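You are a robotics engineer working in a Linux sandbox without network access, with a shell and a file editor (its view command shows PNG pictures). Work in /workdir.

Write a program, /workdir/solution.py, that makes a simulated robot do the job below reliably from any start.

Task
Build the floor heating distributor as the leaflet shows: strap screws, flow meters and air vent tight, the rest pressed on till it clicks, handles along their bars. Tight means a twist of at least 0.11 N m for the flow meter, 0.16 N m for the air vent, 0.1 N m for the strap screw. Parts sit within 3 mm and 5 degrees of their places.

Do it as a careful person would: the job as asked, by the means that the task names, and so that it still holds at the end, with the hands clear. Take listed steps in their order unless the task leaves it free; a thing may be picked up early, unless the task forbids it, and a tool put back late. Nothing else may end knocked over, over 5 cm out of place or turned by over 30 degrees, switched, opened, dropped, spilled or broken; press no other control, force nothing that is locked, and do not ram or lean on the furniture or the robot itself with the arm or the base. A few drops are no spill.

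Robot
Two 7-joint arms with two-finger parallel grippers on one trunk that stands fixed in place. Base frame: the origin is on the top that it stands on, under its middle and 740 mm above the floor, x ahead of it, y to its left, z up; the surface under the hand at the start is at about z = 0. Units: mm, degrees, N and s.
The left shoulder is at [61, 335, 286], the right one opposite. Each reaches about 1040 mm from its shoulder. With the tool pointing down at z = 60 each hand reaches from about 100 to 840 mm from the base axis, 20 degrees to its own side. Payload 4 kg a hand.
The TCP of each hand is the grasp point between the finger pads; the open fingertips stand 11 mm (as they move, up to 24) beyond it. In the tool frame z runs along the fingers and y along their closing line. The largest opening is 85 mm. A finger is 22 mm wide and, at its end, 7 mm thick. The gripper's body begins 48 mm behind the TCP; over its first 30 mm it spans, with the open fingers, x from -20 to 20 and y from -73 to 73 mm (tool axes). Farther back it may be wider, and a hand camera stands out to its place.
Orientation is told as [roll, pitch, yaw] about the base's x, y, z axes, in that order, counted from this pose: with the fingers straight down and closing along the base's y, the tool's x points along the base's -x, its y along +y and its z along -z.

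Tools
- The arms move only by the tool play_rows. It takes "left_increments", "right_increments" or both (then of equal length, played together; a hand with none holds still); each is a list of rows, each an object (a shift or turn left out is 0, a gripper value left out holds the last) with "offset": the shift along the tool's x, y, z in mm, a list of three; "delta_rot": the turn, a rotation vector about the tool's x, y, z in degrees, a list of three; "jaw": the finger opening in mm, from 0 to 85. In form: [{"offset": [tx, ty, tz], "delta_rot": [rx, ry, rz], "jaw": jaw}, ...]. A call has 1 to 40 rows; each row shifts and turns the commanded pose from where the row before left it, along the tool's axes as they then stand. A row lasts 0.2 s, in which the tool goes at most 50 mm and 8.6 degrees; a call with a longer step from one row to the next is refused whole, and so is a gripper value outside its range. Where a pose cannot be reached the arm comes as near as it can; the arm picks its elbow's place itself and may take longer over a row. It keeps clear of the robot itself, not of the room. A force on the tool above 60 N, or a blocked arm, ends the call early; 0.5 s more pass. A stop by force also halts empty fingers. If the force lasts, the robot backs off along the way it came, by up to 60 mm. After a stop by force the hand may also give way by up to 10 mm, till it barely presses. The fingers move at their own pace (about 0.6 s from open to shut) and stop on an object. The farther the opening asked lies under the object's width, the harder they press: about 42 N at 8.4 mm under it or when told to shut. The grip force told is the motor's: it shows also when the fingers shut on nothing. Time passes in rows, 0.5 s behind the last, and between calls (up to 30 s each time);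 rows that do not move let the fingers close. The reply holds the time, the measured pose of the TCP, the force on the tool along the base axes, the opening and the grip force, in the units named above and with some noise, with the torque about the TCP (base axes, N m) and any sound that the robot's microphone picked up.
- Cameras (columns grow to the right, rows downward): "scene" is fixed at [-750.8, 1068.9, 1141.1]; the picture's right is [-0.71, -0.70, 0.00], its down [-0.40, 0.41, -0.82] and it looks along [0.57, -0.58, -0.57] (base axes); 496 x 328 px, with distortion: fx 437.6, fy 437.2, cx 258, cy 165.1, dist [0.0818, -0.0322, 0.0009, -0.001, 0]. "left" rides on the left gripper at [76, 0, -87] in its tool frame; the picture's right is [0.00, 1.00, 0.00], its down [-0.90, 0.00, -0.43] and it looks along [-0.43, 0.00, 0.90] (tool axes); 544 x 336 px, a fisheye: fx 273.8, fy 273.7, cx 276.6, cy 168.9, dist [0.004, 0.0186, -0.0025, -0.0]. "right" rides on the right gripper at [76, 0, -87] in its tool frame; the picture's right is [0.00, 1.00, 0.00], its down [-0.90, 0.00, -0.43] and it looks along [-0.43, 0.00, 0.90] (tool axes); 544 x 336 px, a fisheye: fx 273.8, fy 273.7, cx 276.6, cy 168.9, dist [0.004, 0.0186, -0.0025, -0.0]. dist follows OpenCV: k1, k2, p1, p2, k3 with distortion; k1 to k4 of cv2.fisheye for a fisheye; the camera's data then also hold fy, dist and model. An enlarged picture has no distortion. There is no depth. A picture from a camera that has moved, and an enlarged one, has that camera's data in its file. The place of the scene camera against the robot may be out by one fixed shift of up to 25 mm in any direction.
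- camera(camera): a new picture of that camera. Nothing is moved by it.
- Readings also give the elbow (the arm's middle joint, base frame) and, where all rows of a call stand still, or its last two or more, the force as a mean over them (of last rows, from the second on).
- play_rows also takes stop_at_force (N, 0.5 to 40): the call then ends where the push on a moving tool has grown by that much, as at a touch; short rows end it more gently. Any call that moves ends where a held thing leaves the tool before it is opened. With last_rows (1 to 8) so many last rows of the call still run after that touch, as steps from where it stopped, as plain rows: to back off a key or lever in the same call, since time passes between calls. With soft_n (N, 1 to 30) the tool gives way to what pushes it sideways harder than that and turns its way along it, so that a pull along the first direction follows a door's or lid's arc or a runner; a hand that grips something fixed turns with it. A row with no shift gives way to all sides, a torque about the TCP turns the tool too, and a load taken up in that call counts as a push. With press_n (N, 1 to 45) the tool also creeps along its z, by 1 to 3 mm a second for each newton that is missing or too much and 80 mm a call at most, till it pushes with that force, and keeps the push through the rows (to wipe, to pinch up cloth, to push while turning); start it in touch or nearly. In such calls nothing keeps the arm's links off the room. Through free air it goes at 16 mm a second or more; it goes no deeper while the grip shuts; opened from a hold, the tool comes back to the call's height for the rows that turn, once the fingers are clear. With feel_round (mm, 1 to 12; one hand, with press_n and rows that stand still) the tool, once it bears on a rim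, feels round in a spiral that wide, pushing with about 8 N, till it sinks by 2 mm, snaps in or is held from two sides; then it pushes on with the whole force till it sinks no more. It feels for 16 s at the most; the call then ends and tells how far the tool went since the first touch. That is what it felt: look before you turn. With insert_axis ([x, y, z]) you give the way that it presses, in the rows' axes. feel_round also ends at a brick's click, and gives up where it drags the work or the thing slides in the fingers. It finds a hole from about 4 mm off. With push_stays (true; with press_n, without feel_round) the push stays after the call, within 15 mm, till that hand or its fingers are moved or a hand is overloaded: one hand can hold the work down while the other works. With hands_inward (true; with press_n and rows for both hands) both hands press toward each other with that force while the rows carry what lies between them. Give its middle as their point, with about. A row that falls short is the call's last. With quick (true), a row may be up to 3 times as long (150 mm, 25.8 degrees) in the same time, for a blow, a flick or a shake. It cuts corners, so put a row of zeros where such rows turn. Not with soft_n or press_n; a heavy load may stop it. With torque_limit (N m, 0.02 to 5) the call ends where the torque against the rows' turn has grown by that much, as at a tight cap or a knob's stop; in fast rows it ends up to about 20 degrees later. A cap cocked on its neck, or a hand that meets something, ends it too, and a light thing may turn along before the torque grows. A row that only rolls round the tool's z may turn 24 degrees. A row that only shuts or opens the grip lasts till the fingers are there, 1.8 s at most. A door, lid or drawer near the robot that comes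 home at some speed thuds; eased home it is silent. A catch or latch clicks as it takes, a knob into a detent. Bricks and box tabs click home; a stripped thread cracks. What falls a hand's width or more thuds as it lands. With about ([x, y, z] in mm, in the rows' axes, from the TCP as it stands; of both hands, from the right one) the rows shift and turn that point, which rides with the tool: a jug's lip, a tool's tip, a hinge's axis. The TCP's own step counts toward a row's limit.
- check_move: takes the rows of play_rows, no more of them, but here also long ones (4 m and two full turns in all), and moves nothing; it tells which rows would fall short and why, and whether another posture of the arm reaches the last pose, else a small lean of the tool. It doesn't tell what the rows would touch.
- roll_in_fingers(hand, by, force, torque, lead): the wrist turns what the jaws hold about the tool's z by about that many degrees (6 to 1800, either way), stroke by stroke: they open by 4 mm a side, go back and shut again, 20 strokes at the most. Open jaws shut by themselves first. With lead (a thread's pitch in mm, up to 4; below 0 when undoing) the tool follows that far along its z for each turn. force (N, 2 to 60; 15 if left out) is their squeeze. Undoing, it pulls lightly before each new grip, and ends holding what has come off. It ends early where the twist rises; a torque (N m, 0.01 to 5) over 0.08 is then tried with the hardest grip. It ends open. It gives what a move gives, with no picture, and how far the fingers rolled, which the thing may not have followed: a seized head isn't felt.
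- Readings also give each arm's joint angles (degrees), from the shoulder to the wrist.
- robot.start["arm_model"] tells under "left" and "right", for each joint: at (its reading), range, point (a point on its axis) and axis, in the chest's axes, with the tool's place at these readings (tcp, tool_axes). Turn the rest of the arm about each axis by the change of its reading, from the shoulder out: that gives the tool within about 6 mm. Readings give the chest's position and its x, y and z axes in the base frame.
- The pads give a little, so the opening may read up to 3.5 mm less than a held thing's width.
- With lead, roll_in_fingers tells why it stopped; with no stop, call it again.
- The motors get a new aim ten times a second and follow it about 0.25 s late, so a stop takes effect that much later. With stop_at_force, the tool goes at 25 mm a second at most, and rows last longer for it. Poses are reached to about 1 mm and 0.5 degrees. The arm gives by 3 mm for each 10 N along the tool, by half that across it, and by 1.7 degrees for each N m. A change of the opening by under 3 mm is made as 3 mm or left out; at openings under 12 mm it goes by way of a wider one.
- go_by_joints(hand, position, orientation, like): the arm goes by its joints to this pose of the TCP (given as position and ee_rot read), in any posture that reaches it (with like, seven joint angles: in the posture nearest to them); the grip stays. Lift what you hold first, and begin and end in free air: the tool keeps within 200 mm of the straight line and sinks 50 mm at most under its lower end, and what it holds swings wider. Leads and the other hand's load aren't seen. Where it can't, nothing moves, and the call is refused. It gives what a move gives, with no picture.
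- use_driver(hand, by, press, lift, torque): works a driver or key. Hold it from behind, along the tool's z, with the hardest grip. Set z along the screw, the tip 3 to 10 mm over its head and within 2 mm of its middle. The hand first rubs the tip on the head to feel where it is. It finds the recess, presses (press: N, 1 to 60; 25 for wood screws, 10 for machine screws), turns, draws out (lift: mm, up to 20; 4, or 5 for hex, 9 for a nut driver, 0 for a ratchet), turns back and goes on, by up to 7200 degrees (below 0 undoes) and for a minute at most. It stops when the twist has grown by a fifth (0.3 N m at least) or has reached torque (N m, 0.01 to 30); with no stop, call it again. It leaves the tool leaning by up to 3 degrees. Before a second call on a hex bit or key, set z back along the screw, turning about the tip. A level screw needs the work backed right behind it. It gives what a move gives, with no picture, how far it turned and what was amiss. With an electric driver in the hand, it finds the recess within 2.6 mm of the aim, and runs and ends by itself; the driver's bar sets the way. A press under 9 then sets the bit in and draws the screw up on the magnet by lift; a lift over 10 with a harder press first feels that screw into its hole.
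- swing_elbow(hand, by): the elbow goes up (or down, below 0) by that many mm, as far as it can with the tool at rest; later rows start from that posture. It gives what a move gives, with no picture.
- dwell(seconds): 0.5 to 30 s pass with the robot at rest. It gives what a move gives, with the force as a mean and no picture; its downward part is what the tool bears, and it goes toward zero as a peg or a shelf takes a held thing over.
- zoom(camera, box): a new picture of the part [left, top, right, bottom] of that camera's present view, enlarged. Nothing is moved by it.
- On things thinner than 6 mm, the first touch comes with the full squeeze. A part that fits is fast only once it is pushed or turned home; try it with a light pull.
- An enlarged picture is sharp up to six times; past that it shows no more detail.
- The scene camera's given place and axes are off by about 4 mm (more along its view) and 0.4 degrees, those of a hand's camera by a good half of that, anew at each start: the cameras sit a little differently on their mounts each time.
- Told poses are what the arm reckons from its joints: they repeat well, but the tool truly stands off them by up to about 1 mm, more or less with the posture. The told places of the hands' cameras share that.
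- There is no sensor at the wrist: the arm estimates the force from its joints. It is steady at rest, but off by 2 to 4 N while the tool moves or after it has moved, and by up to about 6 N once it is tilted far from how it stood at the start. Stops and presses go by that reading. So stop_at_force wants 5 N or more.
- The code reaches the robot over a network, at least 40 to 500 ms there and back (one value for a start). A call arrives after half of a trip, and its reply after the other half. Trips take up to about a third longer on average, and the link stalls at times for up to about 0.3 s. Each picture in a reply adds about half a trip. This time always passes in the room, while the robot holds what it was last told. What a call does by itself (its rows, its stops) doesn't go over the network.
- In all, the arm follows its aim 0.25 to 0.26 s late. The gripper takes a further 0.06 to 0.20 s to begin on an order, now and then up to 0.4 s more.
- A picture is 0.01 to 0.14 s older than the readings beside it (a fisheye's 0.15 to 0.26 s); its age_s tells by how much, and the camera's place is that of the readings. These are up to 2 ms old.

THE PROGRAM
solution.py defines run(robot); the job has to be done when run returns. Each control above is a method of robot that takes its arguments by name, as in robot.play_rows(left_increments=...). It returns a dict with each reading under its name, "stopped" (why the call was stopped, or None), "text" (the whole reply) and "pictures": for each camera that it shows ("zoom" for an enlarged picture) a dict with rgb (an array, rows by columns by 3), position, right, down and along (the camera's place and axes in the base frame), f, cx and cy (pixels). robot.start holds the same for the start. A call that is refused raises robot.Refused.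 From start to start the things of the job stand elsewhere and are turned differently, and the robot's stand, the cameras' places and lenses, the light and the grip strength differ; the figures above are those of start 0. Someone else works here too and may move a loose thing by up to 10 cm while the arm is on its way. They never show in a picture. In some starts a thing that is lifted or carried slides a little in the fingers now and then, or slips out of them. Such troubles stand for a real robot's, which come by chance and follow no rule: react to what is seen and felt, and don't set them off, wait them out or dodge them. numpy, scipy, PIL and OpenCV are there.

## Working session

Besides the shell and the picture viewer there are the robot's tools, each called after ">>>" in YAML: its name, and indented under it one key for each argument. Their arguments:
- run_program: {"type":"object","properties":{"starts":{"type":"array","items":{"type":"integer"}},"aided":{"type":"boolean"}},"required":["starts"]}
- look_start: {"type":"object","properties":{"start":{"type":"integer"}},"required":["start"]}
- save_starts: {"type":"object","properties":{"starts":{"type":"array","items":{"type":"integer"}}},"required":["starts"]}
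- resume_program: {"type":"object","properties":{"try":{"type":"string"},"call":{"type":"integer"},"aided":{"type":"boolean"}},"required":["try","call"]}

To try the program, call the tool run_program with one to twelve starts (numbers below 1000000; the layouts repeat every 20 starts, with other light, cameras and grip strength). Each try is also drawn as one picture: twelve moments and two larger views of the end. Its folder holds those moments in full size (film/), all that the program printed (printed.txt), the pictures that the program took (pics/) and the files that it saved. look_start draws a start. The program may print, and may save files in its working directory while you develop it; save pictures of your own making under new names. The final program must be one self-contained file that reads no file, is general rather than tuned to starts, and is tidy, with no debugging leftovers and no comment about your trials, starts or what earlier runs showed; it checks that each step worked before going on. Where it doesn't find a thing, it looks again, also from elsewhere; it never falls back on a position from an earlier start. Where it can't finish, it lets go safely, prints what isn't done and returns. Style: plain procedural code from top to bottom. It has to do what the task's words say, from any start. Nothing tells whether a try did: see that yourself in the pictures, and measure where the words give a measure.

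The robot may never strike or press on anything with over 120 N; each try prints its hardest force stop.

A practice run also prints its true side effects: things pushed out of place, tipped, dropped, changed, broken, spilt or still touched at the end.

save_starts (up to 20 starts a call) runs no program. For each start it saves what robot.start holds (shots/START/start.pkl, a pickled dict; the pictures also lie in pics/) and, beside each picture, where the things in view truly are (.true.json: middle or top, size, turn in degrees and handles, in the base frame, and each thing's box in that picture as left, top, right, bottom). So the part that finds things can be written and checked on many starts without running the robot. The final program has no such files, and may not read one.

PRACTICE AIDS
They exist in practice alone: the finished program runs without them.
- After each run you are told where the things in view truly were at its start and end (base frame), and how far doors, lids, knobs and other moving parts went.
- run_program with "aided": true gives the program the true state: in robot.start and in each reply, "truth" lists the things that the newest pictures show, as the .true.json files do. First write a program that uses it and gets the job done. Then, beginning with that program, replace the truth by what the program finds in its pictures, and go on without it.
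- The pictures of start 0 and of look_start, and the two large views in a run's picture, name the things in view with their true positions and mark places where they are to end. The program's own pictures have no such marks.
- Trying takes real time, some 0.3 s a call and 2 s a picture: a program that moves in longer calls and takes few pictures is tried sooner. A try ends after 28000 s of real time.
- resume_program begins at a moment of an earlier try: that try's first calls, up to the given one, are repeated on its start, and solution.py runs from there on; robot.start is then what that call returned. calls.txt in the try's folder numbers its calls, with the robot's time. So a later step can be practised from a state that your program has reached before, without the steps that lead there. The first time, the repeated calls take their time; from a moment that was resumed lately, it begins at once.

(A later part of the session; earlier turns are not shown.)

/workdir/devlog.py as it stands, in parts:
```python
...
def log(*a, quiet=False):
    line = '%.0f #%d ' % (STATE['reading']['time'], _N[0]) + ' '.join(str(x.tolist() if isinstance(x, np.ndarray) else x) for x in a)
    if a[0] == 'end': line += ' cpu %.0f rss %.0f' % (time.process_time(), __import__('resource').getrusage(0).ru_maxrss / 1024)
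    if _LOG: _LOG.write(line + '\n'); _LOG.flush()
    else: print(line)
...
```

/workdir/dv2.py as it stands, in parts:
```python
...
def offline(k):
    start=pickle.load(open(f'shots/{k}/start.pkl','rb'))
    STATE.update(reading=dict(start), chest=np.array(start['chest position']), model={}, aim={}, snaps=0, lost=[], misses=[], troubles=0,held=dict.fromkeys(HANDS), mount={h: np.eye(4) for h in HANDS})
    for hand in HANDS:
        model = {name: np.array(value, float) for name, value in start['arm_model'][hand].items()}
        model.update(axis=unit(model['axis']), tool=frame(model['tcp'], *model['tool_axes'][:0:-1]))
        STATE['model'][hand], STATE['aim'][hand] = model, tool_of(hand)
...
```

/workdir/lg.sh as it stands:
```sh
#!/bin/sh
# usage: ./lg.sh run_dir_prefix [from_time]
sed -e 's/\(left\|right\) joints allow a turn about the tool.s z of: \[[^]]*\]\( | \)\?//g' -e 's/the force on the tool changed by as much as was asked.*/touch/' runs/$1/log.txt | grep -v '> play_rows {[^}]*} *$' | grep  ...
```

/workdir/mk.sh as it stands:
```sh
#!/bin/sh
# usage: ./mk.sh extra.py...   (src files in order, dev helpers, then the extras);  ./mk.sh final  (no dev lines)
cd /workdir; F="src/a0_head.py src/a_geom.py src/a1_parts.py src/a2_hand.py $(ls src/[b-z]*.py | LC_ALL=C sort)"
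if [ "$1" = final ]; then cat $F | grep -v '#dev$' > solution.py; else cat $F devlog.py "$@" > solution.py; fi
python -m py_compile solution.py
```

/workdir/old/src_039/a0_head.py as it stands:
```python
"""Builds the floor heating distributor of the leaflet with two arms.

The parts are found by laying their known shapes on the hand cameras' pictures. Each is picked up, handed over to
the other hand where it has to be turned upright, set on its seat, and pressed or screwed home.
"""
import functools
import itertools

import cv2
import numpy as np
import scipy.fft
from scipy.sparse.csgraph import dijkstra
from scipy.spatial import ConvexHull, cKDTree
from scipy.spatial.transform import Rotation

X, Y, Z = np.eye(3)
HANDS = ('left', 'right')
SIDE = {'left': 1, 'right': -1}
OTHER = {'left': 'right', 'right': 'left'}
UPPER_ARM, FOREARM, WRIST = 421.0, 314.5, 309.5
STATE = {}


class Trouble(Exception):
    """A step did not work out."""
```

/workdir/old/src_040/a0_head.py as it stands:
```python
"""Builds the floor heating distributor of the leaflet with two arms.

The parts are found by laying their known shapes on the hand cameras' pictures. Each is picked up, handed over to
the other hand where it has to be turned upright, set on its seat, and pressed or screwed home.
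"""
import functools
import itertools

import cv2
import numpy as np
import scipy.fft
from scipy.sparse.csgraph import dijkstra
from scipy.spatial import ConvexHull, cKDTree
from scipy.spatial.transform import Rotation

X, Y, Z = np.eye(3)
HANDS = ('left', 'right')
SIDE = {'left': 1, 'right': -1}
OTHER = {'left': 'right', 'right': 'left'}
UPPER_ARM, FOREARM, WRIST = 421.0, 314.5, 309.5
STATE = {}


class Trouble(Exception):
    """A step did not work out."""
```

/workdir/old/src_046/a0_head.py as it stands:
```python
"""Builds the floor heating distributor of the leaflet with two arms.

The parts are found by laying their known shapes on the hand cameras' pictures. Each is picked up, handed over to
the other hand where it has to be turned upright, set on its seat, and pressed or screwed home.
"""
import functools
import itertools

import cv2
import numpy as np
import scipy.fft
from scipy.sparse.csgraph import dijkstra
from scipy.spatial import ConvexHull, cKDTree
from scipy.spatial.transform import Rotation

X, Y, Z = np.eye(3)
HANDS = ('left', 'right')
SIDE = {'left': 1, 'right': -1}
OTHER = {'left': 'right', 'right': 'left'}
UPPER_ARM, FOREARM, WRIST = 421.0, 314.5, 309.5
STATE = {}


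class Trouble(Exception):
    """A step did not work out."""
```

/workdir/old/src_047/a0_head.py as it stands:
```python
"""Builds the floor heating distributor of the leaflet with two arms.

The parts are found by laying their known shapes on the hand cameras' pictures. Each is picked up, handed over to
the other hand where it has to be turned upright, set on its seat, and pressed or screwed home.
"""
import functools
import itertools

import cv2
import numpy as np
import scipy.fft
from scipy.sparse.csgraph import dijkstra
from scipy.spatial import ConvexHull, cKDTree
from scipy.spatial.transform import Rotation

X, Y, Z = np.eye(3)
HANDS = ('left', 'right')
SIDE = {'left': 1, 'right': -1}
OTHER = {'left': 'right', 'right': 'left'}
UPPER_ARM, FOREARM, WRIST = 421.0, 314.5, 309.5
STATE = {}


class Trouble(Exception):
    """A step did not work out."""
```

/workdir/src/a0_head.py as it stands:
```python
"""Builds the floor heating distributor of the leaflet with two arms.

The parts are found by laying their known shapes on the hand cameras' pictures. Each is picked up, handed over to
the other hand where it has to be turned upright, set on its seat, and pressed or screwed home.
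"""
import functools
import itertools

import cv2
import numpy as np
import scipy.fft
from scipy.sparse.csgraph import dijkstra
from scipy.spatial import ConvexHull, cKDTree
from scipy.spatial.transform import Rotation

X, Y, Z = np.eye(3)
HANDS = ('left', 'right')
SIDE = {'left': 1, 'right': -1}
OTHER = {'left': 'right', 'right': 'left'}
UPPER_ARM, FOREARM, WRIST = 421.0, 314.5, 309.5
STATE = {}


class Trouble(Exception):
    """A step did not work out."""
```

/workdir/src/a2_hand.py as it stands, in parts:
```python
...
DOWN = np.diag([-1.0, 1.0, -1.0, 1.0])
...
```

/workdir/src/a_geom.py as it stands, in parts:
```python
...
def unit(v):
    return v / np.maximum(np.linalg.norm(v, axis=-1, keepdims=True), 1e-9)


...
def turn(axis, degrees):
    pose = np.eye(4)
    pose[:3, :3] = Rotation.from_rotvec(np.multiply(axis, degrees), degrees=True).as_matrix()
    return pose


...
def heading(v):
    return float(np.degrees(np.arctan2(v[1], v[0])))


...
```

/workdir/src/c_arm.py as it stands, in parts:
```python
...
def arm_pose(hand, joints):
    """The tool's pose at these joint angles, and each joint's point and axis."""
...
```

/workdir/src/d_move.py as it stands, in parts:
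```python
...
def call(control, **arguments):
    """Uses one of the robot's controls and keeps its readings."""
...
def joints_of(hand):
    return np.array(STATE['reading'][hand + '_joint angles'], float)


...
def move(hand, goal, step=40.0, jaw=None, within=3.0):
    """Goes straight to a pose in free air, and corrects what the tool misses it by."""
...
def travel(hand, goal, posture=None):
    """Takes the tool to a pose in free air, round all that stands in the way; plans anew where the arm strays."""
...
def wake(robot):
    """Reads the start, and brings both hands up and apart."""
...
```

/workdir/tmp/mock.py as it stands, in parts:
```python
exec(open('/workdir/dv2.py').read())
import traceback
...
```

```bash
cd /workdir; grep -n "#35[3-9]" runs/047_start1005/log.txt | cut -c1-200; python - <<'EOF'
import cv2,numpy as np
d='/workdir/runs/047_start1005/'
ims=[cv2.resize(cv2.imread(d+f),(640,640)) for f in ('d0352_023_h_strap.jpg','d0353_024_t_strap.jpg','d0397_025_m_strap.jpg','d0404_026_m_strap.jpg')]
cv2.imwrite('/workdir/tmp/v.png',np.vstack([np.hstack(ims[:2]),np.hstack(ims[2:])]))
EOF
sed -n 1,62p src/a1_parts.py
```

```text
82:605 #353   host plate [1.1, 1.5] 0.74
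83:612 #356   hook -4.1 [2.9, 0.4, -1.1] [1.6, -65.6, 2.2]
84:615 #358     > play_rows {'stop_at_force': 5} stopped in row 4 (left hand): touch
85:615 #358   down strap [0.4, 0.2, 0.8]


# ---------------------------------------------------------------- the parts, each in its own frame (z up as fitted)

def plate_shape():
    shape = [box((-95, 95), (-170, 170), (0, 12), 'plate')]
    for y in (-92, 92):
        shape += [box((-78, 78), (y - 8, y + 8), (12, 42), 'steel'), disc(2.9, 74.6, 'black', shift(0, y, 0)),
                  box((-14, 14), (y - 9.4, y + 9.4), (42, 74.6), 'steel')]
        for s in (-1, 1):
            shape += [box((s * 14, s * 34.3), (y - 8, y + 8), (42, 70.4), 'steel', (2.8, 3.3)),
                      box((s * 69.6, s * 78), (y - 8, y + 8), (42, 57.4), 'steel', (2.8, 3.3)),
                      box((-14, 14), (y + s * 9.6, y + s * 15.6), (66, 77.9), 'steel', (1.7, 2.1))]
    return shape


def bar_shape(label, port):
    """The origin is in the middle of the section at the middle port; the ball valve is toward -x."""
    section = [(sy * y, sz * z) for sy in (-1, 1) for sz in (-1, 1) for y, z in ((17, 15), (16, 16))]
    level = turn(Y, 90) @ turn(Z, 30)
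    shape = [piece([(x, y, z) for x in (-121, 145) for y, z in section], 'steel'),
             lathe([(16, 6.7), (24.8, 6.7), (26, 5.5)], 'brass', at=shift(128)),
             lathe([(0, 9), (25, 9)], 'steel', at=shift(-142)),
             box((-145.8, -138.2), (-3.8, 3.8), (25, 31.2), 'brass', (1.2, 1.8)),
             lathe([(-130, 19), (-121, 19)], 'brass', 6, level), lathe([(-154, 16), (-130, 16)], 'steel', at=level),
             lathe([(-164, 19), (-154, 19)], 'steel', 6, level)]
    for s in (-1, 1):
        shape += [box((s * 79.8, s * 82.8), (-20, 20), (-19.4, 14.5), 'steel'),
                  box((-72, 72), (s * 16.8, s * 17.1), (-4, 4), label)]
    for x in (-50, 0, 50):
        shape += [lathe(port, 'brass', at=shift(x)), lathe([(-39.2, 10.4), (-16, 10.4)], 'brass', at=shift(x))]
    return shape


def handle_shape(colour):
    wing = ((8.9, 3.3), (26.5, 8.4), (26.5, 21), (15, 21), (8.9, 14))
    return [box((-8.9, 8.9), (-8.9, 8.9), (0, 14), colour)] + [
        piece([(s * x, y, z) for x, z in wing for y in (-3, 3)], colour) for s in (-1, 1)]


SHAPES = {
    'plate': plate_shape(),
    'flow bar': bar_shape('red', [(16, 6), (25.3, 6), (26.5, 4.8)]),
    'return bar': bar_shape('blue', [(16, 14.7), (23.8, 14.7), (25, 13.5)]),
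    'strap': [box((-9, 9), (-73, 73), (10.7, 14.9), 'steel'), disc(3.35, 14.9, 'any')] + [
        box((-9, 9), (s * 69.7, s * 73), (0, 10.7), 'steel') for s in (-1, 1)],
    'screw': [lathe([(0, 2.2), (1, 2.9), (16, 2.9)], 'dull'), lathe([(16, 5.4), (19, 5.4), (20, 4.3)], 'steel'),
              disc(3.15, 20, 'any')],
    'flow meter': [lathe([(0, 12.7), (12.2, 12.7)], 'brass', 6, turn(Z, 30)),
                   lathe([(12.2, 10), (24, 10), (27, 7.6)], 'black'), lathe([(27, 7.5), (58, 7.5), (61, 5)], 'white'),
                   lathe([(51, 7.6), (54, 7.6)], 'red')],
    'lock ring': [lathe([(0, 14.6), (15, 14.6)], 'red'), disc(11.2, 15, 'any'), disc(11.2, 0, 'any')],
    'actuator': [lathe([(0, 19), (11, 19)], 'steel'), lathe([(11, 20), (42.7, 20), (48, 17)], 'white'),
                 lathe([(48, 11), (52, 11)], 'blue')],
    'thermometer': [lathe([(0, 12.5), (12, 12.5)], 'black'), lathe([(12, 20), (26.5, 20)], 'steel'),
                    disc(18.7, 26.5, 'white')],
    'air vent': [lathe([(0, 14), (12, 14)], 'brass', 6, turn(Z, 30)), lathe([(12, 16), (43, 16), (47, 13.2)], 'brass'),
                 lathe([(47, 3.5), (53, 3.5)], 'brass')],
    'cap': [lathe([(0, 6.9), (14, 6.9), (15, 5.9)], 'black')],
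    'red handle': handle_shape('red'),
    'blue handle': handle_shape('blue'),
    'leaflet': [piece([(x, y, z) for x, z in ((0, 0), (151, 266), (160, 266), (160, 0)) for y in (-210, 210)], 'steel')],
```

View /workdir/tmp/v.png

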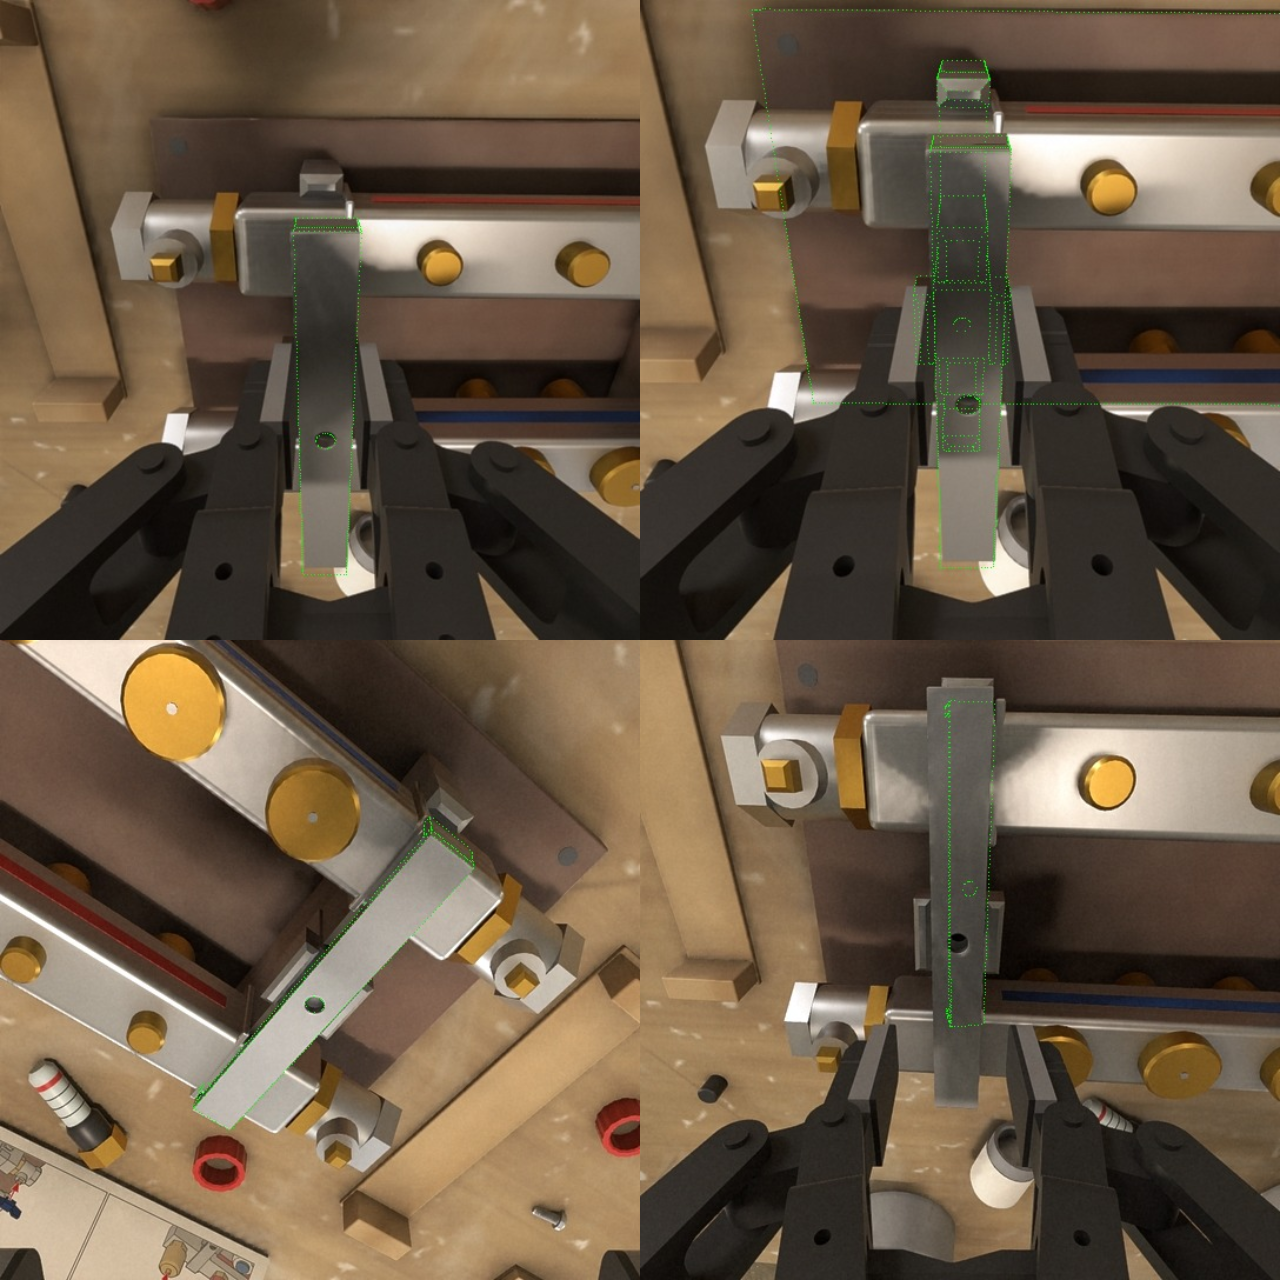

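```bash
cd /workdir; for d in runs/04[67]_*; do echo $d $(grep -c "  hook" $d/log.txt) $(grep -c "stop_at_force': 11} stopped" $d/log.txt); done | awk '$2!=$3'; grep -h "stop_at_force': 11} stopped" runs/04[67]_*/log.txt | sed 's/.*in row \([0-9]*\).*/\1/' | sort -n | uniq -c; echo; W=170 ./lg.sh 047_start1002 | grep -n -B6 -A12 "no free way" | head -60
```

```text
runs/046_start400 3 0
runs/046_start403 2 0
runs/046_start406 2 0
runs/046_start407 2 0
runs/046_start411 2 0
runs/046_start412 2 0
runs/046_start413 3 0
runs/046_start414 2 0
runs/046_start416 2 0
runs/046_start418 3 0
runs/046_start505 2 0
runs/046_start557 3 0
runs/047_start1000 2 0
runs/047_start1001 2 0
runs/047_start1002 2 0
runs/047_start1003 2 0
runs/047_start1004 2 0
runs/047_start1005 2 0
runs/047_start1006 2 0
runs/047_start1007 2 0
runs/047_start1008 5 0
runs/047_start1009 2 0
runs/047_start1010 2 0
runs/047_start1011 2 0

39-508 #308 REFUSED [86.0, 54.0, 72.0, 69.0, 118.0, -26.0, -84.0] [70.0, 43.0, 36.0, 67.0, 59.0, 29.0, -24.0] go_by_joints was refused: it found no way there; nothing moved
40-513 #312 STRAY [14.0, 28.0, 68.0, 1.0, 54.0, -63.0, -98.0] [70.0, 43.0, 36.0, 67.0, 59.0, 29.0, -24.0]
41-513 #312 REFUSED [84.0, 70.0, 104.0, 68.0, 113.0, -34.0, -122.0] [42.0, 34.0, 52.0, 83.0, 56.0, 25.0, -61.0] go_by_joints was refused: it found no way there; nothing move
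42-521 #316 STRAY [10.0, 30.0, 54.0, 0.0, 55.0, -57.0, -87.0] [42.0, 34.0, 52.0, 83.0, 56.0, 25.0, -61.0]
43-521 #316 REFUSED [52.0, 64.0, 106.0, 83.0, 112.0, -33.0, -148.0] [34.0, 42.0, 71.0, 88.0, 74.0, 6.0, -98.0] go_by_joints was refused: it found no way there; nothing moved
44-527 #320 STRAY [4.0, 15.0, 23.0, -0.0, 20.0, -21.0, -36.0] [34.0, 42.0, 71.0, 88.0, 74.0, 6.0, -98.0]
45:527 #320 trouble the right hand has no free way
46-528 #321 REFUSED [38.0, 57.0, 93.0, 88.0, 95.0, -15.0, -134.0] [25.0, 37.0, 62.0, 92.0, 63.0, 18.0, -89.0] go_by_joints was refused: it found no way there; nothing moved
47-533 #325 STRAY [6.0, 26.0, 39.0, 0.0, 45.0, -42.0, -67.0] [25.0, 37.0, 62.0, 92.0, 63.0, 18.0, -89.0]
48-533 #325 REFUSED [31.0, 63.0, 101.0, 92.0, 108.0, -24.0, -156.0] [21.0, 41.0, 68.0, 94.0, 72.0, 12.0, -104.0] go_by_joints was refused: it found no way there; nothing mov
49-538 #329 STRAY [5.0, 20.0, 29.0, -0.0, 30.0, -30.0, -48.0] [21.0, 41.0, 68.0, 94.0, 72.0, 12.0, -104.0]
50-538 #329 REFUSED [25.0, 62.0, 97.0, 94.0, 102.0, -18.0, -152.0] [17.0, 41.0, 64.0, 96.0, 68.0, 16.0, -101.0] go_by_joints was refused: it found no way there; nothing move
51-542 #333 STRAY [6.0, 24.0, 35.0, 0.0, 36.0, -38.0, -56.0] [17.0, 41.0, 64.0, 96.0, 68.0, 16.0, -101.0]
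52-542 #333 REFUSED [22.0, 65.0, 100.0, 96.0, 104.0, -22.0, -157.0] [15.0, 43.0, 67.0, 97.0, 70.0, 13.0, -105.0] go_by_joints was refused: it found no way there; nothing mov
53-547 #337 STRAY [5.0, 22.0, 31.0, -0.0, 33.0, -33.0, -51.0] [15.0, 43.0, 67.0, 97.0, 70.0, 13.0, -105.0]
54:547 #337 trouble the right hand has no free way
55-548 #338 REFUSED [20.0, 64.0, 97.0, 97.0, 103.0, -20.0, -155.0] [13.0, 42.0, 65.0, 97.0, 68.0, 14.0, -103.0] go_by_joints was refused: it found no way there; nothing move
56-553 #342 STRAY [6.0, 22.0, 32.0, 0.0, 36.0, -34.0, -53.0] [13.0, 42.0, 65.0, 97.0, 68.0, 14.0, -103.0]
57-553 #342 REFUSED [19.0, 65.0, 96.0, 98.0, 104.0, -19.0, -156.0] [12.0, 43.0, 64.0, 98.0, 69.0, 15.0, -104.0] go_by_joints was refused: it found no way there; nothing move
58-557 #346 STRAY [6.0, 24.0, 34.0, 0.0, 32.0, -37.0, -51.0] [12.0, 43.0, 64.0, 98.0, 69.0, 15.0, -104.0]
59-557 #346 REFUSED [18.0, 66.0, 98.0, 98.0, 102.0, -22.0, -155.0] [12.0, 44.0, 65.0, 98.0, 68.0, 13.0, -103.0] go_by_joints was refused: it found no way there; nothing move
60-562 #350 STRAY [6.0, 22.0, 30.0, 1.0, 34.0, -33.0, -51.0] [12.0, 44.0, 65.0, 98.0, 68.0, 13.0, -103.0]
61-562 #350 REFUSED [18.0, 65.0, 96.0, 99.0, 102.0, -20.0, -154.0] [12.0, 43.0, 64.0, 99.0, 68.0, 15.0, -103.0] go_by_joints was refused: it found no way there; nothing move
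62-566 #354 STRAY [6.0, 25.0, 34.0, 0.0, 34.0, -37.0, -53.0] [12.0, 43.0, 64.0, 99.0, 68.0, 15.0, -103.0]
63:566 #354 trouble the right hand has no free way
64-568 #355 aside flow bar [535.0, -239.0, 47.0]
65-605 #372   measure flow bar [502.3, -238.2, 36.1] 0.68 0.63 
66-605 #372 pick flow bar right [502.0, -238.0, 36.0] cost 0.0 tilt 0 True 0
67-611 #376   measure flow bar [502.3, -238.2, 36.1] 0.64 0.61 
68-617 #379   height flow bar 0.0
69-624 #382   grip right 34.0 of 34
70-626 #385   hold flow bar moved 1.2 edges 0.43 w 34.0 [-0.4, -0.2, -0.7][-0.0, -2.0, 0.0] 
71-634 #390   hold flow bar moved 1.2 edges 0.44 w 34.0 [-0.8, 0.4, -0.3][0.0, -1.3, 0.0] 
72-634 #392   host plate [0.2, 0.9] 0.67
73-640 #394   down flow bar [0.2, 0.1, 0.2]
74-654 #404   top flow bar -0.4 force 36 snapped False
75-654 #404 done flow bar
```

```bash
cd /workdir; for s in 1000 1001 1008; do echo == $s; W=150 ./lg.sh 047_start$s | grep -B7 -A3 "trouble" | grep -v "down\|host\|hook\|felt\|went since" | head -48; done
```

```text
== 1000
420 #258   top return bar -0.1 force 36 snapped False
420 #258 done return bar
433 #264   measure strap [481.8, -114.4, 7.5] 0.95 0.96 
433 #264 pick strap right [482.0, -114.0, 7.0] cost 0.2 tilt 0 True 0
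441 #269   measure strap [481.6, -114.1, 7.5] 0.91 0.93 
446 #272   height strap 9.2
452 #275   grip right 0.0 of 18
453 #276 trouble the fingers shut to 0 mm on the strap
473 #287   measure strap [482.0, -115.0, 7.5] 0.85 0.76 
473 #287 pick strap left [482.0, -115.0, 7.0] cost 0.8 tilt 0 True 1
488 #293   measure strap [482.0, -114.9, 7.5] 0.88 0.81 
== 1001
751 #410   measure screw [161.2, 60.5, 4.6] 0.6 0.45 
751 #410 pick screw right [161.0, 60.0, 5.0] cost 0.5 tilt 0 True 1
766 #416   measure screw [161.5, 60.4, 4.6] 0.42 0.44 
774 #419   grip right 4.8 of 5
777 #422   hold screw moved 0.5 edges 0.52 w 4.8 [0.3, -0.4, 0.1][0.0, 0.4, 0.0] 
777 #422 handover screw [331.0, -189.0, 126.0]
778 #423     > play_rows {} stopped in row 2 (right hand): the held thing left the tool
778 #423 trouble the right hand was stopped in row 2 (right hand): the held thing left the tool; the commanded pose is now the measured one
804 #435   sweep screw 2 [148.0, 84.0, 5.0]0.58
804 #435 found screw [148.0, 84.0, 5.0] [-1.0, 0.0, 0.2] 
811 #437 STRAY [11.0, -0.0, 11.0, 0.0, 0.0, 0.0, -0.0] [-5.0, -1.0, -1.0, 102.0, 1.0, 78.0, 44.0]
--
2256 #818     > roll_in_fingers {'hand': 'right', 'by': 200, 'force': 30, 'lead': 0.05, 'torque': 0.165} fingers rolled: 2.0 | strokes: 2 | stopped: t
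2256 #818   roll 0.1 [-1.4, -0.9, 0.4] 0.4 22.4
2264 #823   top flow meter -0.5 force 0 snapped False
2264 #823 done flow meter
2279 #830   measure lock ring [322.0, 630.7, 7.5] 0.93 0.86 
2279 #830 pick lock ring left [322.0, 631.0, 8.0] cost 0.0 tilt 0 True 0
2284 #834   measure lock ring [322.0, 630.6, 7.5] 0.21 0.34 
2284 #834 trouble the lock ring has moved
2300 #842   measure lock ring [321.9, 628.0, 7.5] 0.04 0.0 
2300 #842 trouble the lock ring is not where it was
2328 #853   sweep lock ring 2 [264.0, 567.0, 8.0]0.79
2328 #853 found lock ring [264.0, 567.0, 8.0] [0.0, 0.0, 1.0] 
2368 #867   measure lock ring [263.8, 567.9, 7.5] 0.86 0.73 
== 1008
368 #247   hold return bar moved 2.0 edges 0.68 w 34.1 [-0.7, -0.9, -0.5][-0.0, -0.3, 0.0] 
395 #255   centred return bar [-0.2, 2.7, 15.5]
407 #263   both return bar [1.1, -0.0, 14.0][0.0, -0.6, 0.0] 0.58 0.4 2 
418 #266 trouble the return bar has slid in the fingers
420 #268 aside return bar [161.0, -61.0, 60.0]
427 #270 STRAY [-10.0, 0.0, -10.0, -0.0, 0.0, -0.0, -1.0] [63.0, 2.0, 2.0, 114.0, -0.0, 64.0, -31.0]
431 #271 STRAY [-14.0, 0.0, -13.0, -0.0, -0.0, -0.0, 0.0] [69.0, -3.0, 0.0, 108.0, -0.0, 74.0, 21.0]
--
572 #352   hold strap moved 1.1 edges 0.66 w 18.0 [0.9, -0.7, 0.2][0.0, 0.5, -0.0] 
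612 #367   both strap [0.5, 0.8, -0.3][-0.0, -1.0, -0.0] 0.66 0.66 2 
622 #370 trouble the strap did not go onto its seat
625 #374   hold strap moved 0.8 edges 0.64 w 18.0 [-0.2, -0.6, 0.0][-0.0, 0.2, -0.0] 
654 #389   both strap [-0.5, 0.4, 0.6][0.0, -0.0, -0.1] 0.65 0.65 2 
665 #392 trouble the strap did not go onto its seat
668 #396   hold strap moved 0.6 edges 0.67 w 18.0 [0.5, -0.4, -0.4][0.0, -0.1, 0.0] 
707 #411   both strap [-0.6, -0.3, 0.1][-0.0, 0.4, -0.0] 0.68 0.68 2 
718 #414 trouble the strap did not go onto its seat
719 #415 aside strap [160.0, -88.0, 33.0]
760 #433   measure strap [161.4, -59.8, 9.2] 0.87 0.8 
760 #433 pick strap left [161.0, -60.0, 9.0] cost 0.3 tilt 6 True 0
--
920 #518   top strap -0.7 force 36 snapped False
920 #518 done strap
927 #523   measure screw [179.4, 144.6, 4.6] 0.57 0.44 
927 #523 pick screw right [179.0, 145.0, 5.0] cost 2.0 tilt 0 True 1
940 #529   measure screw [179.4, 144.7, 8.1] 0.51 0.5 
946 #532   grip right 0.0 of 5
947 #533 trouble the fingers shut to 0 mm on the screw
972 #544   SWITCH 0.40 0.56
972 #544   measure screw [176.5, 145.0, 4.6] 0.51 0.45 
972 #544 pick screw right [177.0, 145.0, 5.0] cost 4.3 tilt 0 True 1
```

```bash
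cd /workdir; cat > tmp/slips.py <<'EOF'
import glob,re,sys
n=0
for f in sorted(sum((glob.glob(f'runs/{r}_*/log.txt') for r in sys.argv[1:]),[])):
    n+=1
    L=[l.rstrip() for l in open(f)]
    for i,l in enumerate(L):
        if 'trouble' in l and ('left the tool' in l or 'slipped' in l or 'slid in' in l):
            pk=[x for x in L[:i] if ' pick ' in x][-1]; gr=[x for x in L[:i] if ' grip ' in x or ' hold ' in x or 'handover' in x][-1]
            fd=[x for x in L[i:i+25] if ' found ' in x or ' pick ' in x or ' aside' in x][:1]
            print(f[5:-8].replace('_start',':'),l.split()[0],'left' if 'left the' in l else l.split()[-1],'|',re.sub(r'\.0','',' '.join(pk.split()[3:]).split('cost')[0]),'|',gr.split()[2],int(l.split()[0])-int(gr.split()[0]),'s |',re.sub(r'\.0\b','',' '.join(fd[0].split()[2:]))[:44] if fd else '')
print(n)
EOF
python tmp/slips.py 039 040 046 047; W=200 ./lg.sh 047_start1002 430 510 | cut -c1-190 | head -30
```

```text
039:11 1115 left | screw right [110, 259, 5]  | hold 5 s | found screw [149, 183, 10] [-0, 0, -1]
039:11 1799 slipped | flow meter right [294, 207, 10]  | grip 3 s | pick flow meter left [293, 203, 11] cost 1.4
039:11 3347 slipped | red handle right [183, 351, 11]  | grip 4 s | pick red handle left [187, 348, 10] cost 3.7
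039:12 1151 slipped | screw left [598, 140, 5]  | hold 33 s | pick screw right [599, 138, 5] cost 5 tilt 1
039:13 2549 left | actuator left [160, -115, 20]  | handover 4 s | found actuator [202, -212, 20] [-1, 0, 0] ER
039:7 1006 slipped | screw right [147, 196, 5]  | grip 3 s | found screw [153, 187, 5] [-1, 0, 0.2]
039:7 2756 left | air vent right [89, 211, 16]  | handover 2 s | found air vent [116, 194, 16] [-1, 0, 0]
040:401 3922 fingers | red handle left [648, 472, 11]  | hold 22 s | aside red handle [163, 58, 37]
040:403 604 slipped | strap right [556, -202, 7]  | grip 3 s | pick strap right [556, -202, 7] cost 4.3 til
040:403 2884 slipped | air vent left [141, 343, 16]  | hold 25 s | pick air vent right [136, 335, 15] cost 3.7 
040:403 3006 fingers | air vent right [136, 335, 15]  | hold 19 s | aside air vent [156, 3, 55]
040:403 5498 left | blue handle left [133, -61, 10]  | hold 2 s | found blue handle [159, -39, 9] [0, 1, 0] ER
040:417 636 slipped | screw left [378, 253, 5]  | hold 34 s | pick screw left [483, 208, 5] cost 0.4 tilt 
040:419 511 fingers | return bar right [347, -225, 41]  | hold 53 s | aside return bar [559, -381, 77]
046:403 1581 slipped | flow meter left [439, 547, 10]  | hold 33 s | pick flow meter left [439, 546, 11] cost 2.4
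046:403 2975 slipped | blue handle left [132, -61, 10]  | grip 7 s | pick blue handle right [131, -61, 10] cost 0
046:407 405 left | return bar right [459, -413, 36]  | hold 3 s | found return bar [490, -476, 20] [0, -1, 0] 
046:412 1038 left | screw left [599, 139, 5]  | hold 3 s | found screw [519, 148, 5] [-1, 0, 0.2] ERR [
046:412 1136 slipped | screw left [399, 160, 5]  | grip 3 s | pick screw right [396, 161, 5] cost 1 tilt 0
046:414 696 slipped | strap right [479, -44, 7]  | hold 30 s | pick strap left [478, -45, 7] cost 2.3 tilt 
046:414 839 fingers | strap left [478, -44, 7]  | hold 27 s | aside strap [160, -88, 33]
046:557 716 slipped | screw left [377, 253, 5]  | hold 38 s | pick screw left [482, 208, 5] cost 0.4 tilt 
047:1001 778 left | screw right [161, 60, 5]  | handover 1 s | found screw [148, 84, 5] [-1, 0, 0.2]
047:1002 398 left | flow bar left [382, 391, 20]  | handover 3 s | found flow bar [392, 385, 20] [-0, 1, 0]
047:1002 1663 slipped | flow meter right [162, 59, 10]  | hold 28 s | pick flow meter left [162, 59, 10] cost 0.1 
047:1006 635 left | screw left [595, 485, 5]  | handover 3 s | found screw [574, 504, 5] [-1, 0, 0.2]
047:1008 418 fingers | return bar right [346, -375, 41]  | hold 50 s | aside return bar [161, -61, 60]
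46
443 #275   measure flow bar [392.2, 384.8, 20.0] 0.58 0.58 
450 #278   grip left 66.0 of 65.7
453 #281   hold flow bar moved 0.8 edges 0.50 w 66.0 [0.2, 0.3, -1.2][0.0, 0.1, -0.0] 
453 #281 handover flow bar [412.0, 395.0, 128.0]
477 #292   both flow bar [-0.6, -0.2, 0.1][0.0, -0.3, 0.0] 0.53 0.53 2 
484 #295   grip right 34.0 of 34
487 #300   both flow bar [-0.4, 0.7, -0.4][-0.0, -0.1, -0.0] 0.55 0.55 2 
499 #304 REFUSED [60.0, 47.0, 7.0, 72.0, 123.0, -35.0, -18.0] [57.0, 39.0, 3.0, 68.0, 62.0, 25.0, 9.0] go_by_joints was refused: it found no way there; nothing moved
508 #308 STRAY [29.0, 14.0, 68.0, 1.0, 56.0, -50.0, -93.0] [57.0, 39.0, 3.0, 68.0, 62.0, 25.0, 9.0]
508 #308 REFUSED [86.0, 54.0, 72.0, 69.0, 118.0, -26.0, -84.0] [70.0, 43.0, 36.0, 67.0, 59.0, 29.0, -24.0] go_by_joints was refused: it found no way there; nothing moved
```

```bash
cd /workdir; cat > tmp/refused.py <<'EOF'
exec(open('/workdir/dv2.py').read())
offline(2)
for f in sorted(glob.glob('runs/04[067]_*/log.txt')):
    for l in open(f):
        if 'REFUSED' in l:
            a,b=[np.array(eval(x)) for x in re.findall(r'\[[^\]]*\]',l)[:2]]
            hand='right'
            n=int(l.split()[1][1:]); calls=open(f.replace('log.txt','calls.txt')).read().splitlines()
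            c=[x for x in calls if re.match(r'\s*%d\b'%(n+1),x)]
            hand='left' if c and 'left' in c[0][:70] else 'right'
            P=np.array([arm_pose(hand,q)[0][:3,3] for q in np.linspace(a,b,21)]); d=unit(P[-1]-P[0]); off=np.linalg.norm(np.cross(P-P[0],d),axis=1).max()
            print(f[5:-8],n,hand,a.astype(int),b.astype(int),P[0].round(),P[-1].round(),'sink',round(min(P[0,2],P[-1,2])-P[:,2].min()),'off',round(off), arm_pose(hand,b)[0][:3,2].round(2))
EOF
python tmp/refused.py; sed -n 1,84p src/c_arm.py; sed -n 303,309p runs/047_start1002/calls.txt | cut -c1-250
```

```text
046_start400 949 right [ 54  51  -2  78 116 -26  -1] [55 33 -1 92 58 17  1] [383. 359. 135.] [516. 208. 249.] sink 0 off 63 [ 0.59  0.44 -0.68]
046_start400 1072 right [ 58  48  -4  86 108 -19   5] [61 36 -2 85 54 27  1] [325. 356. 130.] [486. 249. 250.] sink 0 off 57 [ 0.6   0.39 -0.69]
046_start400 1076 right [ 98  52  70  87 116 -32 -89] [ 81  38  35  86  58  20 -46] [486. 248. 244.] [573. 204. 327.] sink 0 off 67 [ 0.84  0.28 -0.47]
046_start400 1080 right [ 100   62   88   86  108  -28 -123] [ 82  42  44  77  54  32 -63] [569. 215. 330.] [636. 150. 400.] sink 0 off 70 [ 0.95  0.05 -0.32]
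046_start403 546 right [ 54  51  -2  78 111 -26   3] [54 42 -1 67 55 32  0] [383. 367. 144.] [629. 243. 320.] sink 0 off 74 [ 0.75  0.33 -0.57]
046_start403 550 right [  86   61   83   69  113  -38 -103] [ 71  47  41  63  56  26 -53] [634. 236. 331.] [719. 183. 447.] sink 0 off 87 [ 0.97  0.14 -0.2 ]
046_start403 655 right [ 62  40  14  66 127 -46 -25] [ 56  37   7  77  64   6 -16] [382. 366. 314.] [598. 285. 360.] sink 0 off 81 [ 0.67  0.61 -0.44]
046_start407 882 right [  51   29    5   90   41   16 -109] [ 16  16   2 105  91 -31 -83] [586. 148. 304.] [614. -25. 388.] sink 0 off 56 [ 0.58  0.67 -0.45]
046_start412 631 right [ 25  25  -2 116  63  -5  20] [-21  20   2 132 129 -62 -29] [564. -45. 192.] [ 334. -215.  192.] sink 9 off 50 [ 0.01  0.73 -0.68]
046_start413 639 right [ 47  37  -1  93 109 -30  10] [45 29 -1 94 55 17  2] [398. 263. 211.] [591. 113. 277.] sink 0 off 62 [ 0.66  0.35 -0.66]
046_start414 697 right [ 39  34 -12 114  95 -19  32] [ 43  28  -6 113  47  12  14] [330. 163. 135.] [456.  55. 150.] sink 0 off 33 [ 0.42  0.31 -0.85]
046_start414 1080 right [ -6   9   1 111  40  38  -5] [-13  20   0 124  80  -6 -11] [ 518. -508.  296.] [ 568. -413.  181.] sink 0 off 40 [ 0.61 -0.03 -0.79]
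046_start414 1084 right [-22  20 -11 123  66  -2   5] [-20  31   0 136 121 -51 -16] [ 574. -418.  191.] [ 328. -207.  123.] sink 6 off 51 [-0.01  0.71 -0.7 ]
046_start418 602 right [  89   21    0  121   81   51 -132] [ 103   47    0  103   76   57 -143] [304. 100. 254.] [193. 208. 123.] sink 0 off 13 [ 0.77  0.28 -0.57]
046_start418 890 right [ 70  33  35  77 122 -57 -18] [54 24 18 90 60  2 -5] [392. 264. 321.] [641. 128. 423.] sink 0 off 96 [ 0.77  0.49 -0.4 ]
046_start418 894 right [ 67  27  38  90  96  -6 -47] [ 52  21  19  97  48  27 -20] [645. 129. 422.] [636. -56. 340.] sink 0 off 39 [ 0.78  0.03 -0.63]
046_start418 1191 right [ 58  48  -3  86 107 -20   6] [61 36 -2 85 54 26  1] [329. 353. 130.] [484. 254. 251.] sink 0 off 55 [ 0.6   0.41 -0.69]
046_start418 1195 right [ 98  52  70  86 118 -32 -90] [ 81  38  35  85  59  20 -47] [487. 251. 249.] [575. 211. 337.] sink 0 off 68 [ 0.84  0.3  -0.45]
046_start418 1199 right [  99   61   88   86  109  -28 -124] [ 81  43  44  85  54  22 -64] [579. 203. 338.] [631. 140. 324.] sink 0 off 50 [ 0.9   0.11 -0.42]
046_start418 1203 right [  95   70   96   85  110  -31 -148] [  84   54   64   79   73    9 -100] [628. 148. 334.] [692. 171. 402.] sink 0 off 33 [ 0.97  0.19 -0.15]
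046_start418 1208 right [  89   71   94   80   97  -16 -146] [ 81  54  63  75  65  20 -98] [690. 165. 402.] [719. 120. 441.] sink 0 off 25 [ 1.    0.02 -0.06]
046_start505 593 right [  50   26    6   98   39   11 -102] [ 14  16   2 110  90 -34 -77] [564. 117. 283.] [589. -38. 353.] sink 0 off 53 [ 0.54  0.68 -0.49]
046_start505 862 right [  44   36   -4  116 -105   28 -128] [ 46  22  -2 116 -52  43 -64] [329. 179. 132.] [218.  97. 190.] sink 0 off 28 [-0.29  0.5  -0.82]
046_start557 394 right [  84   23    0  118   81   50 -131] [ 108   47   -5   95   66   69 -139] [340. 102. 251.] [123. 207. 150.] sink 0 off 26 [ 0.79  0.23 -0.57]
046_start557 651 right [ 70  40  24 102  93 -36  18] [ 62  35  12 102  46   7  12] [332. 247. 137.] [490. 158. 167.] sink 0 off 49 [ 0.52  0.38 -0.76]
047_start1000 910 right [ 55  51   0  78 116 -26  -2] [56 33  0 91 58 17  0] [390. 355. 131.] [519. 215. 258.] sink 0 off 63 [ 0.6   0.45 -0.66]
047_start1000 1029 right [ 58  48  -4  86 107 -19   5] [61 36 -2 85 54 26  4] [325. 357. 131.] [484. 254. 251.] sink 0 off 54 [ 0.6   0.41 -0.69]
047_start1000 1033 right [ 98  51  70  87 117 -32 -87] [ 81  38  35  85  58  20 -42] [486. 246. 253.] [574. 211. 335.] sink 0 off 67 [ 0.84  0.29 -0.46]
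047_start1000 1037 right [ 100   62   89   86  108  -28 -120] [ 82  42  44  77  54  32 -59] [572. 211. 339.] [636. 150. 400.] sink 0 off 69 [ 0.95  0.05 -0.32]
047_start1001 210 right [  64   13   -5  119 -110  -30    9] [ 48  13  -3 120 -94  -3 -45] [372.  76. 265.] [418.  87. 270.] sink 0 off 5 [ 0.49  0.54 -0.68]
047_start1001 214 right [  56   12    5  120 -104   -1  -36] [  33   13   -2  121  -78   24 -100] [410.  97. 280.] [403.  62. 264.] sink 0 off 7 [ 0.26  0.67 -0.69]
047_start1001 483 right [ 38  33 -12 116  95 -20  34] [ 41  27  -6 116  48  11  16] [323. 150. 135.] [452.  29. 143.] sink 0 off 34 [ 0.41  0.29 -0.87]
047_start1002 304 right [ 60  47   7  72 123 -35 -18] [57 39  3 68 62 25  9] [376. 375. 201.] [623. 272. 384.] sink 0 off 88 [ 0.78  0.44 -0.44]
047_start1002 308 right [ 86  54  72  69 118 -26 -84] [ 70  43  36  67  59  29 -24] [622. 275. 377.] [706. 160. 441.] sink 0 off 76 [ 0.96  0.11 -0.25]
047_start1002 312 right [  84   70  104   68  113  -34 -122] [ 42  34  52  83  56  25 -61] [706. 154. 451.] [ 779. -413.  470.] sink 0 off 115 [ 0.76 -0.59 -0.27]
047_start1002 316 right [  52   64  106   83  112  -33 -148] [ 34  42  71  88  74   6 -98] [ 781. -403.  470.] [ 753. -593.  484.] sink 0 off 34 [ 0.69 -0.71 -0.15]
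047_start1002 321 right [  38   57   93   88   95  -15 -134] [ 25  37  62  92  63  18 -89] [ 760. -581.  472.] [ 660. -692.  437.] sink 0 off 24 [ 0.46 -0.85 -0.26]
047_start1002 325 right [  31   63  101   92  108  -24 -156] [  21   41   68   94   72   12 -104] [ 662. -693.  435.] [ 624. -755.  434.] sink 0 off 25 [ 0.4  -0.89 -0.22]
047_start1002 329 right [  25   62   97   94  102  -18 -152] [  17   41   64   96   68   16 -101] [ 625. -757.  426.] [ 583. -781.  396.] sink 0 off 18 [ 0.29 -0.92 -0.27]
047_start1002 333 right [  22   65  100   96  104  -22 -157] [  15   43   67   97   70   13 -105] [ 577. -789.  407.] [ 559. -809.  392.] sink 0 off 21 [ 0.25 -0.93 -0.27]
047_start1002 338 right [  20   64   97   97  103  -20 -155] [  13   42   65   97   68   14 -103] [ 562. -806.  390.] [ 547. -818.  385.] sink 0 off 21 [ 0.22 -0.93 -0.29]
047_start1002 342 right [  19   65   96   98  104  -19 -156] [  12   43   64   98   69   15 -104] [ 547. -815.  375.] [ 535. -823.  368.] sink 0 off 19 [ 0.19 -0.94 -0.3 ]
047_start1002 346 right [  18   66   98   98  102  -22 -155] [  12   44   65   98   68   13 -103] [ 538. -822.  374.] [ 538. -824.  363.] sink 0 off 22 [ 0.2  -0.93 -0.31]
047_start1002 350 right [  18   65   96   99  102  -20 -154] [  12   43   64   99   68   15 -103] [ 534. -822.  366.] [ 526. -822.  360.] sink 0 off 14 [ 0.17 -0.93 -0.31]
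047_start1002 1158 right [ 44  44  -6  96 101 -26  23] [ 48  26  -3 101  50  20  12] [385. 255. 131.] [518. 105. 244.] sink 0 off 57 [ 0.58  0.32 -0.75]
047_start1002 1226 right [ 48  41  -7 104  86 -21  35] [ 53  27  -4 102  43  23  19] [335. 248. 126.] [457. 128. 213.] sink 0 off 44 [ 0.5   0.31 -0.81]
047_start1003 888 right [ 49  41  -6 104  85 -22  36] [ 48  23  -3 111  42  18  17] [331. 252. 127.] [457.  59. 198.] sink 0 off 47 [ 0.48  0.29 -0.83]
047_start1004 517 right [ 38  33 -11 116  95 -21  33] [ 28  22  -5 124  49   8  14] [326. 147. 135.] [479. -93. 146.] sink 0 off 46 [ 0.44  0.19 -0.87]
047_start1007 826 right [  51   29    5   90   41   16 -109] [ 16  16   2 105  91 -31 -83] [586. 148. 304.] [614. -25. 388.] sink 0 off 56 [ 0.58  0.67 -0.45]
047_start1010 921 right [ 49  41  -9 101  89 -19  31] [ 54  29  -5 102  45  21  19] [328. 274. 143.] [441. 148. 197.] sink 0 off 41 [ 0.47  0.34 -0.81]
047_start1010 953 right [102  36  -2  99  14  32  32] [113  49  -1  72  17  62  74] [-34. 205. 106.] [-102.  229.  100.] sink 1 off 6 [ 0.24  0.07 -0.97]


# ---------------------------------------------------------------- the arms' kinematics

def arm_pose(hand, joints):
    """The tool's pose at these joint angles, and each joint's point and axis."""
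    model = STATE['model'][hand]
    pose, points, axes = shift(*STATE['chest']), [], []
    for point, axis, angle in zip(model['point'], model['axis'], np.radians(joints - model['at'])):
        points.append(pose[:3, :3] @ point + pose[:3, 3])
        axes.append(pose[:3, :3] @ axis)
        step = np.eye(4)
        step[:3, :3] = cv2.Rodrigues(axis * angle)[0]
        step[:3, 3] = point - step[:3, :3] @ point
        pose = pose @ step
    return pose @ model['tool'], np.array(points), np.array(axes)


def follow(hand, joints, goal, steps=3, weights=np.ones(7)):
    """The joint angles that reach the goal with the least change, or None."""
    for _ in range(steps):
        pose, points, axes = arm_pose(hand, joints)
        error = np.r_[(goal[:3, 3] - pose[:3, 3]) / 300, cv2.Rodrigues(goal[:3, :3] @ pose[:3, :3].T)[0].ravel()]
        if np.linalg.norm(error) < 0.002:
            return joints
        jacobian = np.r_[np.cross(axes, pose[:3, 3] - points).T / 300, axes.T] * weights
        change = weights * (jacobian.T @ np.linalg.solve(jacobian @ jacobian.T + 1e-3 * np.eye(6), error))
        joints = joints + np.degrees(change) * min(1, 0.6 / np.abs(change).max())
    return joints if np.linalg.norm(error) < 0.02 else None


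def joint_room(hand, joints):
    """Degrees left to the nearest joint limit; the elbow needs least."""
    low, high = STATE['model'][hand]['range'].T
    return (np.minimum(joints - low, high - joints) * [1, 1, 1, 3, 1.5, 1.5, 0.7]).min()


def wrist_reach(hand, tool):
    """The way from the shoulder to the wrist."""
    return apply(tool, [0, 0, -WRIST]) - STATE['chest'] - STATE['model'][hand]['point'][1]


def postures(hand, goal):
    """Elbow-up postures that reach the goal clear of the joint limits, the plainest first."""
    reach = wrist_reach(hand, goal)
    span = np.linalg.norm(reach)
    if not 255 < span < 722:
        return
    elbow = 180 - np.degrees(np.arccos((UPPER_ARM ** 2 + FOREARM ** 2 - span ** 2) / (2 * UPPER_ARM * FOREARM)))
    lean = angle_between(reach, Z) - np.degrees(np.arcsin(FOREARM * np.sin(np.radians(elbow)) / span))
    for swivel, (roll, bend) in itertools.product((0, 35, -35), ((0, 50), (0, -50), (90, 50), (-90, 50))):
        joints = np.array([-SIDE[hand] * heading(reach), lean, swivel, elbow, roll, bend, 0.0])
        pose, _, axes = arm_pose(hand, joints)
        joints[6] = rotvec(goal @ inverse(pose)) @ axes[6]
        joints = follow(hand, joints, goal, 25, np.array([1, 1, 0, 1, 1, 1, 1.0]))
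        if joints is not None:
            joints = wrap(joints)
            if joint_room(hand, joints) > 10 and abs(joints[4]) < 125 and abs(joints[1]) < 95:
                yield joints


def between(start, goal, step=40.0, turn_step=8.0):
    """Poses along the straight way from one pose to another."""
    tip = np.cross(start[:3, 2], goal[:3, 2])
    tip = unit(tip) * angle_between(start[:3, 2], goal[:3, 2])
    spin = rotvec(inverse(turn(tip, 1) @ start) @ goal)[2]
    way = goal[:3, 3] - start[:3, 3]
    count = int(max(np.linalg.norm(way) / step, np.hypot(np.linalg.norm(tip), spin) / turn_step)) + 1
    poses = []
    for share in np.arange(1, count + 1) / count:
        poses.append(turn(tip, share) @ start @ turn(Z, spin * share))
        poses[-1][:3, 3] = start[:3, 3] + way * share
    return poses


def rehearse(hand, joints, poses, room=6):
    """The joint angles along these poses, or None where a joint would come near its limit."""
    least, track = min(room, joint_room(hand, joints) - 1), []
    for pose in poses:
        joints = follow(hand, joints, pose, 6)
        if joints is None or joint_room(hand, joints) < least:
            return None
        track.append(joints)
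    return track
303 497.7 s go_by_joints
304 499.2 s go_by_joints
305 501.4 s play_rows
306 503.9 s play_rows
307 505.5 s play_rows
308 507.8 s play_rows
309 509.4 s play_rows
```

```bash
cd /workdir; cat > t_ref.py <<'EOF'


def run(robot):
    wake(robot)
    STATE['things'] = []
    hand = 'right'

    def go(q, like=True):
        goal = arm_pose(hand, q)[0]
        yaw = heading(-goal[:3, 0])
        leaning = turn(Z, -yaw) @ goal @ DOWN
        o = [heading([leaning[1, 1], -leaning[1, 2]]), heading([leaning[0, 0], -leaning[2, 0]]), yaw]
        try:
            r = call('go_by_joints', hand=hand, position=goal[:3, 3].tolist(), orientation=o, **({'like': q.tolist()} if like else {}))
            STATE['aim'][hand] = goal
            print('   ok', q.round().astype(int), '->', joints_of(hand).round().astype(int), np.round(o))
            return True
        except Trouble as t:
            print('   NO', q.round().astype(int), np.round(o), str(t)[-60:])
            return False
    a = np.array([54, 44, -2, 78, 116, -26, -1.0]); b = np.array([56, 15, 0, 106, 0, 60, 3.0])
    for f in (0.1, 0.2, 0.3, 0.4, 0.5, 0.6, 0.75, 1.0):
        try:
            travel(hand, arm_pose(hand, a)[0], a)
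        except Trouble as t:
            print('travel', t)
        print(f, joints_of(hand).round())
        if not go(a + f * (b - a)):
            go(a + f * (b - a), False)
    travel(hand, arm_pose(hand, a)[0], a)
    print('steps')
    for q in ([54, 30, -2, 78, 116, -26, -1], [54, 30, -2, 78, 116, 30, -1], [54, 30, -2, 78, 60, 40, -1], [54, 30, -2, 78, 116, -26, -1], [54, 30, -2, 78, 60, -35, -1], [54, 30, -2, 78, 60, 17, -1]):
        go(np.array(q, float))
    travel(hand, arm_pose(hand, a)[0], a)
    for pose in [arm_pose(hand, q)[0] for q in np.linspace(a, (a + b) / 2, 5)[1:]]:
        move(hand, pose)
    print('rows', joints_of(hand).round())
    r = call('swing_elbow', hand=hand, by=300)
    print('elbow', joints_of(hand).round(), r['text'][-200:])
EOF
./mk.sh t_ref.py
```

```text
(no output)
```

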